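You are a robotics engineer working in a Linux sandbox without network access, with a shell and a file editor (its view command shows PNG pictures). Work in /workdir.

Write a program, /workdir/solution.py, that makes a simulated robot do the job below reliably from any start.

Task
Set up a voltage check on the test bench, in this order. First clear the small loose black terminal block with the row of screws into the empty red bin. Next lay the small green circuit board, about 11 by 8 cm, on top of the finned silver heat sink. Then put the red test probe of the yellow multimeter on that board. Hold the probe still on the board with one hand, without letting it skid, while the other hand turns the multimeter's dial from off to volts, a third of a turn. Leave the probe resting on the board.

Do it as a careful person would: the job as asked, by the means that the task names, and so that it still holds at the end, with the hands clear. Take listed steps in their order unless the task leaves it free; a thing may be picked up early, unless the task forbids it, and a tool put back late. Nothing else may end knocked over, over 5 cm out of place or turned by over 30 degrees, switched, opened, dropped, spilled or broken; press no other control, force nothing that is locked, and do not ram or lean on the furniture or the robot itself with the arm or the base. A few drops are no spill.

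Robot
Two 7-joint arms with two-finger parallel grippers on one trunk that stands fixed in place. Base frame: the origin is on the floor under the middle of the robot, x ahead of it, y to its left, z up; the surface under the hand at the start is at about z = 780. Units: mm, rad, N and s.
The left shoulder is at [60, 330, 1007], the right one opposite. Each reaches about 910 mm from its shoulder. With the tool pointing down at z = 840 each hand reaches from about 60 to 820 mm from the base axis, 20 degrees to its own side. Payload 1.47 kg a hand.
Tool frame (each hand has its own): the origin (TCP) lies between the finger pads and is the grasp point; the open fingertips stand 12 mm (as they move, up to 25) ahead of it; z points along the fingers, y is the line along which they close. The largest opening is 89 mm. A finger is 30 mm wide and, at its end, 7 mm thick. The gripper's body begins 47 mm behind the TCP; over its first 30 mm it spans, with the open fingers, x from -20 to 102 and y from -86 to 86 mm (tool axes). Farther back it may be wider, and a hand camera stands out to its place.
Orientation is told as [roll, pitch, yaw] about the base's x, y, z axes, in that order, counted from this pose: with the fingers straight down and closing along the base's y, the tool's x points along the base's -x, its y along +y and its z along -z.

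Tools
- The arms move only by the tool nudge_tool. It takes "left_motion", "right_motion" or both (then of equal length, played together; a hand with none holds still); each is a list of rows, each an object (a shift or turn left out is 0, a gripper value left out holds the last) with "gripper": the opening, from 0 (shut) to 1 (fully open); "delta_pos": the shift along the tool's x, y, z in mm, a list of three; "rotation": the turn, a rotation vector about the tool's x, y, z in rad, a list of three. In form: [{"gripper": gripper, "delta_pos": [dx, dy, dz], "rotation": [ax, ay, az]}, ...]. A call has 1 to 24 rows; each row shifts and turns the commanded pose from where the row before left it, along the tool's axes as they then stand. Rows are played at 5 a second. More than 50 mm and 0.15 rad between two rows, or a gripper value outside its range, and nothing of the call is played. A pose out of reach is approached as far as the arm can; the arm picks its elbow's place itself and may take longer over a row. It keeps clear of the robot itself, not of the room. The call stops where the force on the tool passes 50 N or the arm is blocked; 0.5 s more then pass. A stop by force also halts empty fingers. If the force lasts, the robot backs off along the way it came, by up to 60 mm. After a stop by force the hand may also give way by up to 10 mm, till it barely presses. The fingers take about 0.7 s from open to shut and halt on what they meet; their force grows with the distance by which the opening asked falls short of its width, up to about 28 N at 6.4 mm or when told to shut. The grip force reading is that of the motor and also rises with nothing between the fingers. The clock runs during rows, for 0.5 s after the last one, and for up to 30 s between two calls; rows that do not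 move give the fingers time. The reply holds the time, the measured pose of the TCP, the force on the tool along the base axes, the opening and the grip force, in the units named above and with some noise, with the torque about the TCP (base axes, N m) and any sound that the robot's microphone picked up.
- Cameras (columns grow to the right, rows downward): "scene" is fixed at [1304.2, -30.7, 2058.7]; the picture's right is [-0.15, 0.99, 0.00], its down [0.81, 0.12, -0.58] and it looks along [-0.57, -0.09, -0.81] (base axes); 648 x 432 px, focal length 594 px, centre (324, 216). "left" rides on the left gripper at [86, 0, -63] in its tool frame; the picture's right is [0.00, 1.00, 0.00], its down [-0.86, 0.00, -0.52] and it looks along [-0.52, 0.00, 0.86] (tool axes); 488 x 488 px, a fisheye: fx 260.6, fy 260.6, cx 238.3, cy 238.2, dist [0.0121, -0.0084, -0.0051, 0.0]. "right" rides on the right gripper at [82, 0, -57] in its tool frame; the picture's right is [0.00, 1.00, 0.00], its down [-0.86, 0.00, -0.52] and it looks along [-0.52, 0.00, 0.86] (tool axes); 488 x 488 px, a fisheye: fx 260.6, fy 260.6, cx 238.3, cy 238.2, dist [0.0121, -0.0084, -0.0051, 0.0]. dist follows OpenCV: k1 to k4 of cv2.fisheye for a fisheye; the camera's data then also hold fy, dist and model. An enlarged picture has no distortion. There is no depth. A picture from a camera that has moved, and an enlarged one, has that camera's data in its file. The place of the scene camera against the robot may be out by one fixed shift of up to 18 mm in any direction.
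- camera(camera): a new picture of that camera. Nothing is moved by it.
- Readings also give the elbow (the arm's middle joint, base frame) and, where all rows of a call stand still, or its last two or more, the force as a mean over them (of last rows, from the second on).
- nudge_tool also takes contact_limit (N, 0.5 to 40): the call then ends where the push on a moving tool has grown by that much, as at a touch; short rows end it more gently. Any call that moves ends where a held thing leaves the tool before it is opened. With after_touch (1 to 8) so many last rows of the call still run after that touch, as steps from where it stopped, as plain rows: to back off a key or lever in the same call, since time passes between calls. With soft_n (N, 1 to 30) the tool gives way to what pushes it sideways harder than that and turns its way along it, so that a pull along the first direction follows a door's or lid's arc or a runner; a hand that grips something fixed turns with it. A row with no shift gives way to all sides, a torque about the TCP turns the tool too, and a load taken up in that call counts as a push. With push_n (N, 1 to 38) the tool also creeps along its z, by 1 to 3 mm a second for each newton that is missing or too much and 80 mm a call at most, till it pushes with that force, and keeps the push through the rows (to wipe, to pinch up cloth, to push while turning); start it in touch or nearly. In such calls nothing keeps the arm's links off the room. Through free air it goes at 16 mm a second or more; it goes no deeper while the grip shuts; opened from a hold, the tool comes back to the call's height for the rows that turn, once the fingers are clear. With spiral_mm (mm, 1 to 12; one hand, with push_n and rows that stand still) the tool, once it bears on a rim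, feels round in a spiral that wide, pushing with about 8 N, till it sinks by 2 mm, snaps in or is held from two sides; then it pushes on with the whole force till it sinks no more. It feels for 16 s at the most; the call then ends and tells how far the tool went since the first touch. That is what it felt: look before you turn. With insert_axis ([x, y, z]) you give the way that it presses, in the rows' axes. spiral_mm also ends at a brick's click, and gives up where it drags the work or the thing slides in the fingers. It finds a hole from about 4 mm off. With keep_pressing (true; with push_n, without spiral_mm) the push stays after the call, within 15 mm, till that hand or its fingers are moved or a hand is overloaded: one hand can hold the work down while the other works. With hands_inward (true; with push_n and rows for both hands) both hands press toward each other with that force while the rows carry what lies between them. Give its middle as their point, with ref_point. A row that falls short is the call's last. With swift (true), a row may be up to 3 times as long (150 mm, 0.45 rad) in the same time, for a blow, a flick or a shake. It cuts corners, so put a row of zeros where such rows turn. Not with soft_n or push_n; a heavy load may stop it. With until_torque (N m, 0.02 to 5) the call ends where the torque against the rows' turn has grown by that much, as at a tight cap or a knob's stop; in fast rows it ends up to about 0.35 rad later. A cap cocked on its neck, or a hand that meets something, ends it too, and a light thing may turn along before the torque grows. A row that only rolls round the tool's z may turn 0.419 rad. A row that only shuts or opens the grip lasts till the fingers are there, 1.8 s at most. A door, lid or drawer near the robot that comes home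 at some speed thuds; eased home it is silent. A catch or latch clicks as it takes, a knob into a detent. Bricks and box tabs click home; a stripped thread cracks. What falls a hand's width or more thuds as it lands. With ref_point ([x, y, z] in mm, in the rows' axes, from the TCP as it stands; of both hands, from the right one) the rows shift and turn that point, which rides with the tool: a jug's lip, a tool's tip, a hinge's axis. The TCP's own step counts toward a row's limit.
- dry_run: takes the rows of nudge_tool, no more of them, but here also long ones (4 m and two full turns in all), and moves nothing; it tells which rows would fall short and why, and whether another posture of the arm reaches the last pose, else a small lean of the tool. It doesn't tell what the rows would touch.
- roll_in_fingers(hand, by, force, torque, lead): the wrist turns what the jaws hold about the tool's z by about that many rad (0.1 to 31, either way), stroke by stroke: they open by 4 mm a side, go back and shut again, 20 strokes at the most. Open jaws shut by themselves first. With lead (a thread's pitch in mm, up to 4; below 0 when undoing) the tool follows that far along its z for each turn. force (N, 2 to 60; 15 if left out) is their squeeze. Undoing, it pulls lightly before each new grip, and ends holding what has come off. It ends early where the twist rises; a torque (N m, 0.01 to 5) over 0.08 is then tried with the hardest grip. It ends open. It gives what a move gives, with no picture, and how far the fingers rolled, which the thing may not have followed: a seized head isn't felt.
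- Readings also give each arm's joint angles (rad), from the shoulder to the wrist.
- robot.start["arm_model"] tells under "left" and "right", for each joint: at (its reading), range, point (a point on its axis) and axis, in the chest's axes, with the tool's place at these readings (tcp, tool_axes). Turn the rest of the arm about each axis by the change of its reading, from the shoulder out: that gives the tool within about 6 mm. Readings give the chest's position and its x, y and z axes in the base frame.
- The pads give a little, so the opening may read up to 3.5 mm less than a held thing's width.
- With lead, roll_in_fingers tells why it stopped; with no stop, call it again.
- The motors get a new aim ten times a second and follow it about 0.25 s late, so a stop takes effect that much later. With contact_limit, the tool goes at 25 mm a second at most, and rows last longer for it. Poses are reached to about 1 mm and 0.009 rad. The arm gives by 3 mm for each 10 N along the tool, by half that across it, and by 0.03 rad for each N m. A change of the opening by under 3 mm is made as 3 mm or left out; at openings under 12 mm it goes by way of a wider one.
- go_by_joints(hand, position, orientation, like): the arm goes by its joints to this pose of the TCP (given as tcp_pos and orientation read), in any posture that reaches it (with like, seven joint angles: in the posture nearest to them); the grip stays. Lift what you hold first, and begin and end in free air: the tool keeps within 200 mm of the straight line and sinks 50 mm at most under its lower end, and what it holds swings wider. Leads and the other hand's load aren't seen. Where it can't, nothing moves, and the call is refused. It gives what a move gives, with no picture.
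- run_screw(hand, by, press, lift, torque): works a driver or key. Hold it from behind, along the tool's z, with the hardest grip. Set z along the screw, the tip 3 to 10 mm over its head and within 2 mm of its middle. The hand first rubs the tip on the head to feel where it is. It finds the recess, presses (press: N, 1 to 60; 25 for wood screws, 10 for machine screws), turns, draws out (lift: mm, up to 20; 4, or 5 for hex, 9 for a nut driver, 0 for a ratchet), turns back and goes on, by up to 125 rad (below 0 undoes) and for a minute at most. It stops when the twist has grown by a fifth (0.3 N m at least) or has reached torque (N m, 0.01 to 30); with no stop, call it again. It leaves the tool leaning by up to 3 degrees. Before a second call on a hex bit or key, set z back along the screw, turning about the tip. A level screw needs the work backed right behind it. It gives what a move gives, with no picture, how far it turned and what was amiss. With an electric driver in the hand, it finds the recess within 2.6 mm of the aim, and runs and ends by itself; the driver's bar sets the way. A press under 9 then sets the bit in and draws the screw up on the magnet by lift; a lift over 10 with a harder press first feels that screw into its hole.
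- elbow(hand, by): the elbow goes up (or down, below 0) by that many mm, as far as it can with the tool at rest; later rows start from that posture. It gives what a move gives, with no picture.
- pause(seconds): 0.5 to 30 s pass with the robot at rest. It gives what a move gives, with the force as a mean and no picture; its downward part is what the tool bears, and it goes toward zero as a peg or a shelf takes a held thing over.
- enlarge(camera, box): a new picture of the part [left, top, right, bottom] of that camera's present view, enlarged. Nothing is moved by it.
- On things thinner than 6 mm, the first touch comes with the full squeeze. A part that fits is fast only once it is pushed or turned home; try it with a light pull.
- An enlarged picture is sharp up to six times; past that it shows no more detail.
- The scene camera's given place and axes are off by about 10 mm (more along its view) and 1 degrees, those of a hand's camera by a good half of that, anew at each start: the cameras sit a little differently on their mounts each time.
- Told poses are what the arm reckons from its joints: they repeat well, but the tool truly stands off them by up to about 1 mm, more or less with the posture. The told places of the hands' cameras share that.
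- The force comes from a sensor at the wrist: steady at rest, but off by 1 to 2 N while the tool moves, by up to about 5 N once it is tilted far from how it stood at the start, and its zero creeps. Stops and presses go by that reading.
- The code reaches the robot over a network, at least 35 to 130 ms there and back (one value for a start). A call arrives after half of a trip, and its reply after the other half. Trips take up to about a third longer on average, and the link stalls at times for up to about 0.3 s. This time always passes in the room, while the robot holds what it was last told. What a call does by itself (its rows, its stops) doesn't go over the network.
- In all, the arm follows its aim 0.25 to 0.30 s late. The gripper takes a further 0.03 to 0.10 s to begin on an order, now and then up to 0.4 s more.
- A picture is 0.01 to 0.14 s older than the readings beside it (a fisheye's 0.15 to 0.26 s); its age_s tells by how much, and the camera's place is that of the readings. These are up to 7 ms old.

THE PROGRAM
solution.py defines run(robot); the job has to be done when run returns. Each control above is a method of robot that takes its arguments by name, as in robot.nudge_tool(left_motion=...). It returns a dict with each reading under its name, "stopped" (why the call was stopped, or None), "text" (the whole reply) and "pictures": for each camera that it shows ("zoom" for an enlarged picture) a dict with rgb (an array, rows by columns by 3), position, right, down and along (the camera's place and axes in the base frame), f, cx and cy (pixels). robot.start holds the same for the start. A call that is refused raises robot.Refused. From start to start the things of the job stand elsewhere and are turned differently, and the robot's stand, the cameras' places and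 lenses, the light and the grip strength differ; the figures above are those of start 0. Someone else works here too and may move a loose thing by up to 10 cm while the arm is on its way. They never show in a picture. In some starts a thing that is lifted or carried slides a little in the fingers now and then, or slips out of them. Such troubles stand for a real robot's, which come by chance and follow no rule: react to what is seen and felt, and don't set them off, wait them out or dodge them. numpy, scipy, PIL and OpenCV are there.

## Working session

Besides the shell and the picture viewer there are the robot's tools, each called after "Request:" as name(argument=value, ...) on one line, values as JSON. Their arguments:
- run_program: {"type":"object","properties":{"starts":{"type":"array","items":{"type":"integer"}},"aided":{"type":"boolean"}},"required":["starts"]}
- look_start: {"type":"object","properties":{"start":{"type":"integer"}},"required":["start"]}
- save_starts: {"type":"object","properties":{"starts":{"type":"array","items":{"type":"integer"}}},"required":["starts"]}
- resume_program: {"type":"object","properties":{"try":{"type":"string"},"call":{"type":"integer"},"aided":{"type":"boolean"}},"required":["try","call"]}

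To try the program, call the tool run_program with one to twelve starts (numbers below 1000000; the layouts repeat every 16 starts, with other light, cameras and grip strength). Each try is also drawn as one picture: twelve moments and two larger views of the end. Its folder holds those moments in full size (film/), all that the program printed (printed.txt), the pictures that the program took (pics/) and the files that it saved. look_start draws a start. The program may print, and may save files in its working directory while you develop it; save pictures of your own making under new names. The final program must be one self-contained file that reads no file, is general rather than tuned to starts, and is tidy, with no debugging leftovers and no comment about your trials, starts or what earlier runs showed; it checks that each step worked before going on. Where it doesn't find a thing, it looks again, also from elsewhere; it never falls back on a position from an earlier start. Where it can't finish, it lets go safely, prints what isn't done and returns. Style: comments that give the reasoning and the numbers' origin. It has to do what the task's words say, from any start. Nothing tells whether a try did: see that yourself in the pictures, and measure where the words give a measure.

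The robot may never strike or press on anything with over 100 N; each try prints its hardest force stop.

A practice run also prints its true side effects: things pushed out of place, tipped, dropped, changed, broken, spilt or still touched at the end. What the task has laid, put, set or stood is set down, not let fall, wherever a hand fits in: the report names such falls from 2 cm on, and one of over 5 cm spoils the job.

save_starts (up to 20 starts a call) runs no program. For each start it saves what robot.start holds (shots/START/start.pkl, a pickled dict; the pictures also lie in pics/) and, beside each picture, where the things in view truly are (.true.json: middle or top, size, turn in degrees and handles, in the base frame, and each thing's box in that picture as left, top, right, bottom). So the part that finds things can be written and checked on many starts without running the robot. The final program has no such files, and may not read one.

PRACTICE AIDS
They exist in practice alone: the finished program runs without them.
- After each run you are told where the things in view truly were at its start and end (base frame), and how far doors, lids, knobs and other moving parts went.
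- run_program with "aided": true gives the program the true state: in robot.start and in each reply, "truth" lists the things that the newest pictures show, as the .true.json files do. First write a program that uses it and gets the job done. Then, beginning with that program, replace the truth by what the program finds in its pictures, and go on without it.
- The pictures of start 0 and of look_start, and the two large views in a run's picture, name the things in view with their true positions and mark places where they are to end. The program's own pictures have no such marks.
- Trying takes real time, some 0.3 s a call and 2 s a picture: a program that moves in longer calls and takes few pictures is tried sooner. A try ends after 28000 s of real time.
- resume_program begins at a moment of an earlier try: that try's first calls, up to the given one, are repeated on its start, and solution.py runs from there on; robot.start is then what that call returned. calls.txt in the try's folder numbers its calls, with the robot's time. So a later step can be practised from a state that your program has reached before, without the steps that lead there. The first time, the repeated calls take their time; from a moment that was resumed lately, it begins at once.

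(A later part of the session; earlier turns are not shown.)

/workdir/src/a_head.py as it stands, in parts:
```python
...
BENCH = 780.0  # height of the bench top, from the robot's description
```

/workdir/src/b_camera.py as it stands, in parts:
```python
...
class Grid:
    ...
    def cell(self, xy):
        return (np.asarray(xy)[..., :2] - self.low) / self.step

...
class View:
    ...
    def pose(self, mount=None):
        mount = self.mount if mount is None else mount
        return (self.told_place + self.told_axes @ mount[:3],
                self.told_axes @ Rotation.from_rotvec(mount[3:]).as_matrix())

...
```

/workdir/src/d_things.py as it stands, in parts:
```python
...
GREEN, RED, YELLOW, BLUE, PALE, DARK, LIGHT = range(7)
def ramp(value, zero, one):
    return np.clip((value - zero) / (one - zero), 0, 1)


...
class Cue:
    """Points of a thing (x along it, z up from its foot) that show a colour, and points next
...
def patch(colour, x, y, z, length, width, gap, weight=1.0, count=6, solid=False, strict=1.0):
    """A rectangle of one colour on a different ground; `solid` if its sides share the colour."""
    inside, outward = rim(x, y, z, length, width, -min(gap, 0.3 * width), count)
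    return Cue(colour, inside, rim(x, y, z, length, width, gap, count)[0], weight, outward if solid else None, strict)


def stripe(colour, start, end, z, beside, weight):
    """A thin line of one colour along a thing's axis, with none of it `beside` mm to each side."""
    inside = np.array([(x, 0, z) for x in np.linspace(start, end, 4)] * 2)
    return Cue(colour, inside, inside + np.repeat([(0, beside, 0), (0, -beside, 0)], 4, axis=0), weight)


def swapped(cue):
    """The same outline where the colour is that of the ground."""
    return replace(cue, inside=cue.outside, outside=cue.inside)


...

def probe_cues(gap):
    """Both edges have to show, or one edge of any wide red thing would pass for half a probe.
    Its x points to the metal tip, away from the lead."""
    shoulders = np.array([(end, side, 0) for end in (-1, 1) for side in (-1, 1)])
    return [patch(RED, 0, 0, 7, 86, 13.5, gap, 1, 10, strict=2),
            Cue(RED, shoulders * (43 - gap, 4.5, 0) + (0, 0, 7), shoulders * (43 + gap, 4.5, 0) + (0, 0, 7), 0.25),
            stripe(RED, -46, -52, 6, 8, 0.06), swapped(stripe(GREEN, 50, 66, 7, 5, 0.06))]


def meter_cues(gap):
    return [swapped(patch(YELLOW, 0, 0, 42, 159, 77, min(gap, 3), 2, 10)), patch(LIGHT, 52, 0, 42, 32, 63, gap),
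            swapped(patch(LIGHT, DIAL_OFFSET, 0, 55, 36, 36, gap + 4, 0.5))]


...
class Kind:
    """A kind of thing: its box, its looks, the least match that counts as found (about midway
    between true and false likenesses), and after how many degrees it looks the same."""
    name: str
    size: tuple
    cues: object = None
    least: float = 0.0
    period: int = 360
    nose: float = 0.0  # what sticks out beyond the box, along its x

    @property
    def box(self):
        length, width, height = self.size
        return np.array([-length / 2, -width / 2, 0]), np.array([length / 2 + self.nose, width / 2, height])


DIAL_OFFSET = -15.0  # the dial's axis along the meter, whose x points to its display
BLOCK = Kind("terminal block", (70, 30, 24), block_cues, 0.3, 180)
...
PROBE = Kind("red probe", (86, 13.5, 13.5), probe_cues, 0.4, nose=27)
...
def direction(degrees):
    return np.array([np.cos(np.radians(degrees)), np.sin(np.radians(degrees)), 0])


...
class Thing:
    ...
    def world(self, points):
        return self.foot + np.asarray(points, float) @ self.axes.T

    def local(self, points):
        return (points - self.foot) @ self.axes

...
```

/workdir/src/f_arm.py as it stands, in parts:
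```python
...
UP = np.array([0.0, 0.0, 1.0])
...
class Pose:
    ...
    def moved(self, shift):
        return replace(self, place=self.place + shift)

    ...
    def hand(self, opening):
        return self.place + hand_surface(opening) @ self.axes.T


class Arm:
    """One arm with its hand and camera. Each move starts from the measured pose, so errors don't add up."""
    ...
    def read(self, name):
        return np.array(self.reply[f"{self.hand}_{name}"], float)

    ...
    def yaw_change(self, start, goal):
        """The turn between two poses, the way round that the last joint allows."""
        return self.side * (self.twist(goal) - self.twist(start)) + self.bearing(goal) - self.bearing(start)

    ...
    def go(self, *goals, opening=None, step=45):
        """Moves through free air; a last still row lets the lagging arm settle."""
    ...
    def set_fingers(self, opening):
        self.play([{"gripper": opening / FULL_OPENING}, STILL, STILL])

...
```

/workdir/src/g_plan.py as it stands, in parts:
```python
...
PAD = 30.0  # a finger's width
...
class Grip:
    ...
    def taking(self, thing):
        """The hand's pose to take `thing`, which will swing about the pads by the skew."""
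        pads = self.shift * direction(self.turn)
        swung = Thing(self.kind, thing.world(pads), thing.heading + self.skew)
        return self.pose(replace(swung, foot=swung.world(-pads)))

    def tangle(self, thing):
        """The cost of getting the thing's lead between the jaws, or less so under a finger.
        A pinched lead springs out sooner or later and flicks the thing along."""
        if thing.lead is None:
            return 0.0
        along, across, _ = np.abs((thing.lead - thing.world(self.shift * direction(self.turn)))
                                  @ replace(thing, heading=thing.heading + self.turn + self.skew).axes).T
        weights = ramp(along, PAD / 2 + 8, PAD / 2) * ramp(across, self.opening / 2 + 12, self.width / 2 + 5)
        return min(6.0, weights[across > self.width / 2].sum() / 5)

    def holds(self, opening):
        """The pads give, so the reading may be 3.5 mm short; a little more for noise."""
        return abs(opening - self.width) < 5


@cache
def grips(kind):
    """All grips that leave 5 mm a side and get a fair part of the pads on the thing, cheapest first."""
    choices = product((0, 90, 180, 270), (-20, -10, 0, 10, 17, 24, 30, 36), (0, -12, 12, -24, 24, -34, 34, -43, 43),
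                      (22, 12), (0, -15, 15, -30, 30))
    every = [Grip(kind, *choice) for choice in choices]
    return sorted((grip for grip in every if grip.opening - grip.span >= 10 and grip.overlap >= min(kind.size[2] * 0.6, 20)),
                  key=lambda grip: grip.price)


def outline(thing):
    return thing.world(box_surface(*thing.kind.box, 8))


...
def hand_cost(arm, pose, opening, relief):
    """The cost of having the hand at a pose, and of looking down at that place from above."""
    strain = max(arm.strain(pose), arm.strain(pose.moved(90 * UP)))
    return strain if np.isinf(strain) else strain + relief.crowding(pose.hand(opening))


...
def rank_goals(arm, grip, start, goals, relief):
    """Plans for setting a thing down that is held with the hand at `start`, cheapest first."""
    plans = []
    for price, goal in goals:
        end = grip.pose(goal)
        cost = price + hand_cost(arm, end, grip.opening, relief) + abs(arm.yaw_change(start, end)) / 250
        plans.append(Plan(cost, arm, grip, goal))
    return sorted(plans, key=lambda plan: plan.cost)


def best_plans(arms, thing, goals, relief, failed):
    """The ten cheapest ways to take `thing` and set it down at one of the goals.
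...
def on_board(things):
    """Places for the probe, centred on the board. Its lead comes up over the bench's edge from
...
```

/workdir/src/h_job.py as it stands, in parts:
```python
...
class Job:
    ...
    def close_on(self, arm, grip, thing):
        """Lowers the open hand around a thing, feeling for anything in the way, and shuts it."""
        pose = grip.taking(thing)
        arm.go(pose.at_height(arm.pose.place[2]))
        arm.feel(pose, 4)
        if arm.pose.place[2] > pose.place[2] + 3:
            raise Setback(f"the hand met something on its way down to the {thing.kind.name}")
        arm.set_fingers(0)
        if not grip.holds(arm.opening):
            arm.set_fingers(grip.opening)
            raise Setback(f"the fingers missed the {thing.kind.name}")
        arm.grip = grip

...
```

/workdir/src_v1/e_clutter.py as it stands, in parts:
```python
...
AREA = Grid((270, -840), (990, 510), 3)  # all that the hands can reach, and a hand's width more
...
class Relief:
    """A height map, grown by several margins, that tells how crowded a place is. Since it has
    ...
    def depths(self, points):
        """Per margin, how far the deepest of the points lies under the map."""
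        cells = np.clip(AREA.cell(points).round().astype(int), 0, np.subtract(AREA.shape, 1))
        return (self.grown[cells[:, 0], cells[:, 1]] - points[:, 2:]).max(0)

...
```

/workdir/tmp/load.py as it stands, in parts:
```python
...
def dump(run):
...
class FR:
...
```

View /workdir/tmp/m.png

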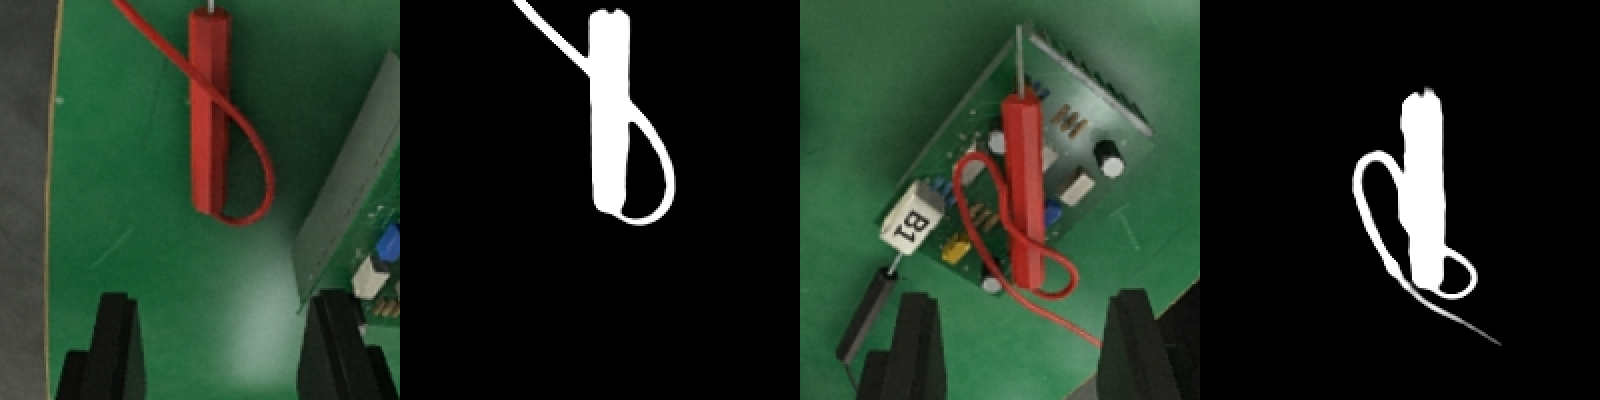

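```bash
cd /workdir && cat > tmp/ed.py <<'E'
def sub(path, old, new):
    path='/workdir/src/'+[f for f in __import__('os').listdir('/workdir/src') if f.startswith(path)][0]
    s=open(path).read(); assert s.count(old)==1, (path, old[:60], s.count(old)); open(path,'w').write(s.replace(old,new))
def swap(path, start, end, new):
    path='/workdir/src/'+[f for f in __import__('os').listdir('/workdir/src') if f.startswith(path)][0]
    s=open(path).read(); a=s.index(start); b=s.index(end,a) if end else len(s); open(path,'w').write(s[:a]+new+s[b:])
E
cd tmp && python3 - <<'E'
from ed import *
swap('d','def probe_cues','def meter_cues','''def probe_cues(gap):
    """Both edges have to show, or one edge of any wide red thing would pass for half a probe.
    Its x points to the metal tip, which is neither green nor red; the lead leaves the other end."""
    shoulders = np.array([(end, side, 0) for end in (-1, 1) for side in (-1, 1)])
    behind = np.array([(x, y, 6) for x in (-47, -51) for y in np.linspace(-5, 5, 5)])
    return [patch(RED, 0, 0, 7, 86, 13.5, gap, 1, 10, strict=2),
            Cue(RED, shoulders * (43 - gap, 4.5, 0) + (0, 0, 7), shoulders * (43 + gap, 4.5, 0) + (0, 0, 7), 0.25),
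            Cue(RED, behind, behind * (-1, 1, 1), 0.12),
            *(swapped(stripe(colour, 50, 66, 7, 5, 0.05)) for colour in (GREEN, RED))]


''')
swap('g','    def tangle','    def holds','''    def tangle(self, thing):
        """The cost of getting the thing's lead between the jaws, or less so under a finger.
        A pinched lead springs out and flicks the thing along, and one that passes between
        the fingers winds round them. Beyond the thing's ends it has room."""
        if thing.lead is None:
            return 0.0
        pads = replace(thing, foot=thing.world(self.shift * direction(self.turn)))
        harm = np.where(np.abs(thing.local(thing.lead)[:, 0]) < self.kind.size[0] / 2 + 2, 0.25, 0.02)
        costs = []
        for skew in {0, self.skew}:
            along, across, _ = np.abs(replace(pads, heading=thing.heading + skew).local(thing.lead)).T
            costs.append(harm @ (ramp(along, PAD / 2 + 6, PAD / 2 - 2) * ramp(across, self.opening / 2 + 12, self.width / 2 + 5)))
        return min(8.0, max(costs))

''')
sub('g','''    @property
    def price(self):''','''    @property
    def release(self):
        """The opening that lets the thing go; by then it lies in line."""
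        return replace(self, skew=0).opening

    @property
    def price(self):''')
sub('g','hand_cost(arm, end, grip.opening, relief)','hand_cost(arm, end, grip.release, relief)')
sub('g','-43, 43),','-43, 43, -48, 48),')
sub('h','''        arm.set_fingers(grip.opening)
        arm.go(arm.pose.moved(30 * UP), step=10)''','''        arm.set_fingers(grip.release)
        arm.go(arm.pose.moved(30 * UP), step=10)''')
E
cat > p2.py <<'E'
from load import *
L_,R_=Arm(FR,'left'),Arm(FR,'right')
def draw(rel,p,t):
    h=rel.grown[...,0]-BENCH
    im=cv2.resize(cv2.applyColorMap(np.clip(np.sqrt(h/163)*255,0,255).astype(np.uint8),cv2.COLORMAP_TURBO),None,fx=6,fy=6,interpolation=cv2.INTER_NEAREST)
    px=lambda q: ((AREA.cell(q)+.5)*6).astype(int)
    for q in outline(t): cv2.circle(im,tuple(px(q)[::-1].tolist()),1,(0,0,255),-1)
    H=p.grip.taking(t).hand(p.grip.opening); cells=AREA.cell(H).round().astype(int); dep=rel.grown[cells[:,0],cells[:,1],0]-H[:,2]
    for q,e in zip(H,dep):
        if q[2]<BENCH+66: cv2.circle(im,tuple(px(q)[::-1].tolist()),1,(255,255,255),-1)
    for q in H[dep>0]: cv2.circle(im,tuple(px(q)[::-1].tolist()),3,(255,0,255),-1)
    r,c=px(t.foot); im=cv2.copyMakeBorder(im,300,300,300,300,cv2.BORDER_CONSTANT); return im[r:r+600,c:c+600]
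ims=[]
for arg in sys.argv[1:]:
    run,k=arg.split(':'); d=[d for d in dump(run) if 'heights' in d][int(k)]
    th=d['things']; t=th[PROBE]; rel=Relief(d['heights'].astype(np.float32)); t0=time.time()
    P=best_plans([R_,L_],t,on_board(th),rel,[]); print(arg,f'{time.time()-t0:.1f}s',t.foot.round(),round(t.heading))
    for p in P[:6:2]:
        g=p.grip; a=p.arm
        print(f'  {p.cost:.1f} {a.hand[0]} t{g.turn} l{g.lean} s{g.shift} k{g.skew} o{g.opening:.0f} price{g.price:.1f} tangle{g.tangle(t):.1f} c{hand_cost(a,g.taking(t),g.opening,rel):.1f}/{hand_cost(a,g.pose(p.goal),g.opening,rel):.1f} d{a.yaw_change(g.taking(t),g.pose(p.goal)):.0f} to {p.goal.heading:.0f}', rel.depths(g.taking(t).hand(g.opening)).round())
    ims.append(draw(rel,P[0],t))
cv2.imwrite('m.png',np.hstack(ims))
E
python3 p2.py 014_start64:1 014_start72:0 014_start72:1
```

```text
014_start64:1 0.8s [ 411. -198.  780.] 463
  4.7 r t180 l0 s-48 k0 o26 price2.0 tangle1.7 c0.2/0.2 d-159 to 304 [-3. -3. -3. -3. 11.]
  5.3 r t180 l0 s-48 k0 o36 price1.3 tangle3.0 c0.1/0.2 d-159 to 304 [-4. -4. -4. -4. 11.]
  6.3 l t0 l0 s48 k0 o26 price2.0 tangle1.7 c0.2/1.6 d-39 to 424 [-3. -3. -3. -3. 11.]
014_start72:0 0.6s [637. 162. 780.] 454
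  14.2 l t180 l0 s0 k0 o36 price-0.0 tangle0.0 c13.4/0.2 d-164 to 290 [75. 77. 78. 81. 86.]
  14.3 l t0 l0 s0 k0 o36 price-0.0 tangle0.0 c13.4/0.2 d-89 to 365 [68. 70. 71. 74. 85.]
  14.6 l t180 l0 s-12 k0 o36 price0.3 tangle0.0 c13.4/0.2 d-164 to 290 [75. 77. 78. 81. 86.]
014_start72:1 0.7s [637. 161. 780.] 454
  14.1 l t0 l0 s34 k-30 o55 price3.0 tangle0.0 c10.3/0.1 d-59 to 365 [ 9. 42. 51. 66. 77.]
  14.2 l t180 l0 s0 k0 o36 price-0.0 tangle0.0 c13.4/0.2 d-164 to 290 [75. 77. 78. 81. 86.]
  14.3 l t0 l0 s0 k0 o36 price-0.0 tangle0.0 c13.4/0.2 d-89 to 365 [68. 70. 71. 74. 85.]
```

View /workdir/tmp/m.png

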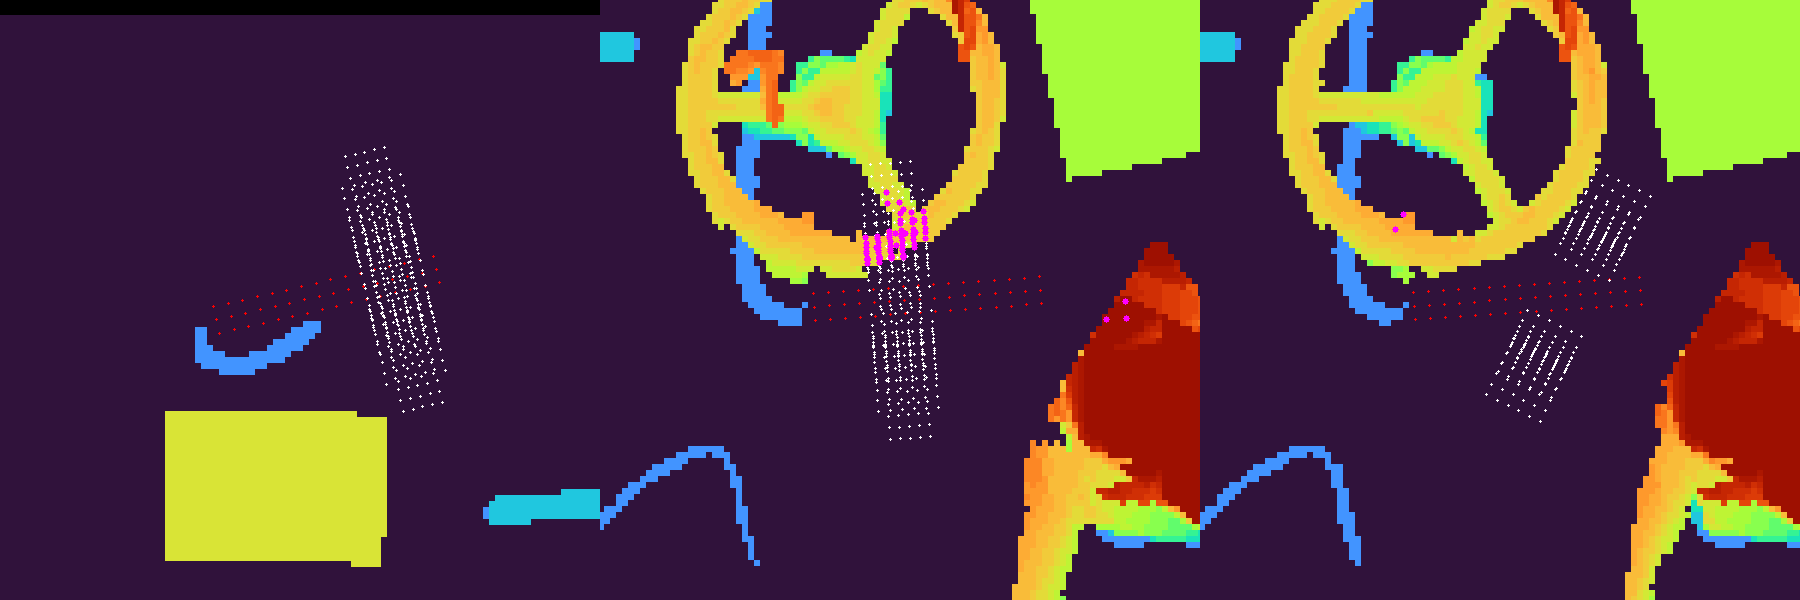

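```bash
cd /workdir && ls src tmp && wc -l src/*.py && cat build.sh
```

```text
src:
a_head.py
b_camera.py
c_gripper.py
d_things.py
e_clutter.py
f_arm.py
g_plan.py
h_job.py

tmp:
c1.py
cal.py
cams.py
collect.py
d1.py
dbg.py
dv.py
e1.py
ed.py
f1.py
f1.txt
f2.py
f2.txt
g.py
lay.py
lg.sh
lib0.py
lib1.py
load.py
m.png
mont.py
p1.py
p16.png
p17.png
p18.png
p19.png
p2.py
p20.png
p21.png
p22.png
p23.png
p24.png
p25.png
p26.png
p27.png
p28.png
p29.png
p30.png
p31.png
scene0.png
scene1.png
scene2.png
scene3.png
st.py
tr.py
tune.py
v1.py
v10.py
v2.py
v3.py
v4.py
v5.py
v6.py
v7.py
v8.py
v9.py
x_posture.py
   16 src/a_head.py
  224 src/b_camera.py
   42 src/c_gripper.py
  259 src/d_things.py
   77 src/e_clutter.py
  177 src/f_arm.py
  216 src/g_plan.py
  435 src/h_job.py
 1446 total
#!/bin/sh
# ./build.sh [dbg] : concatenates src/ into solution.py (dbg appends the tracing)
cd /workdir; cat src/*.py > solution.py
[ "$1" = dbg ] && cat tmp/dbg.py >> solution.py
[ -n "$2" ] && cat "$2" >> solution.py
python3 -c "import ast;ast.parse(open('solution.py').read())"
```

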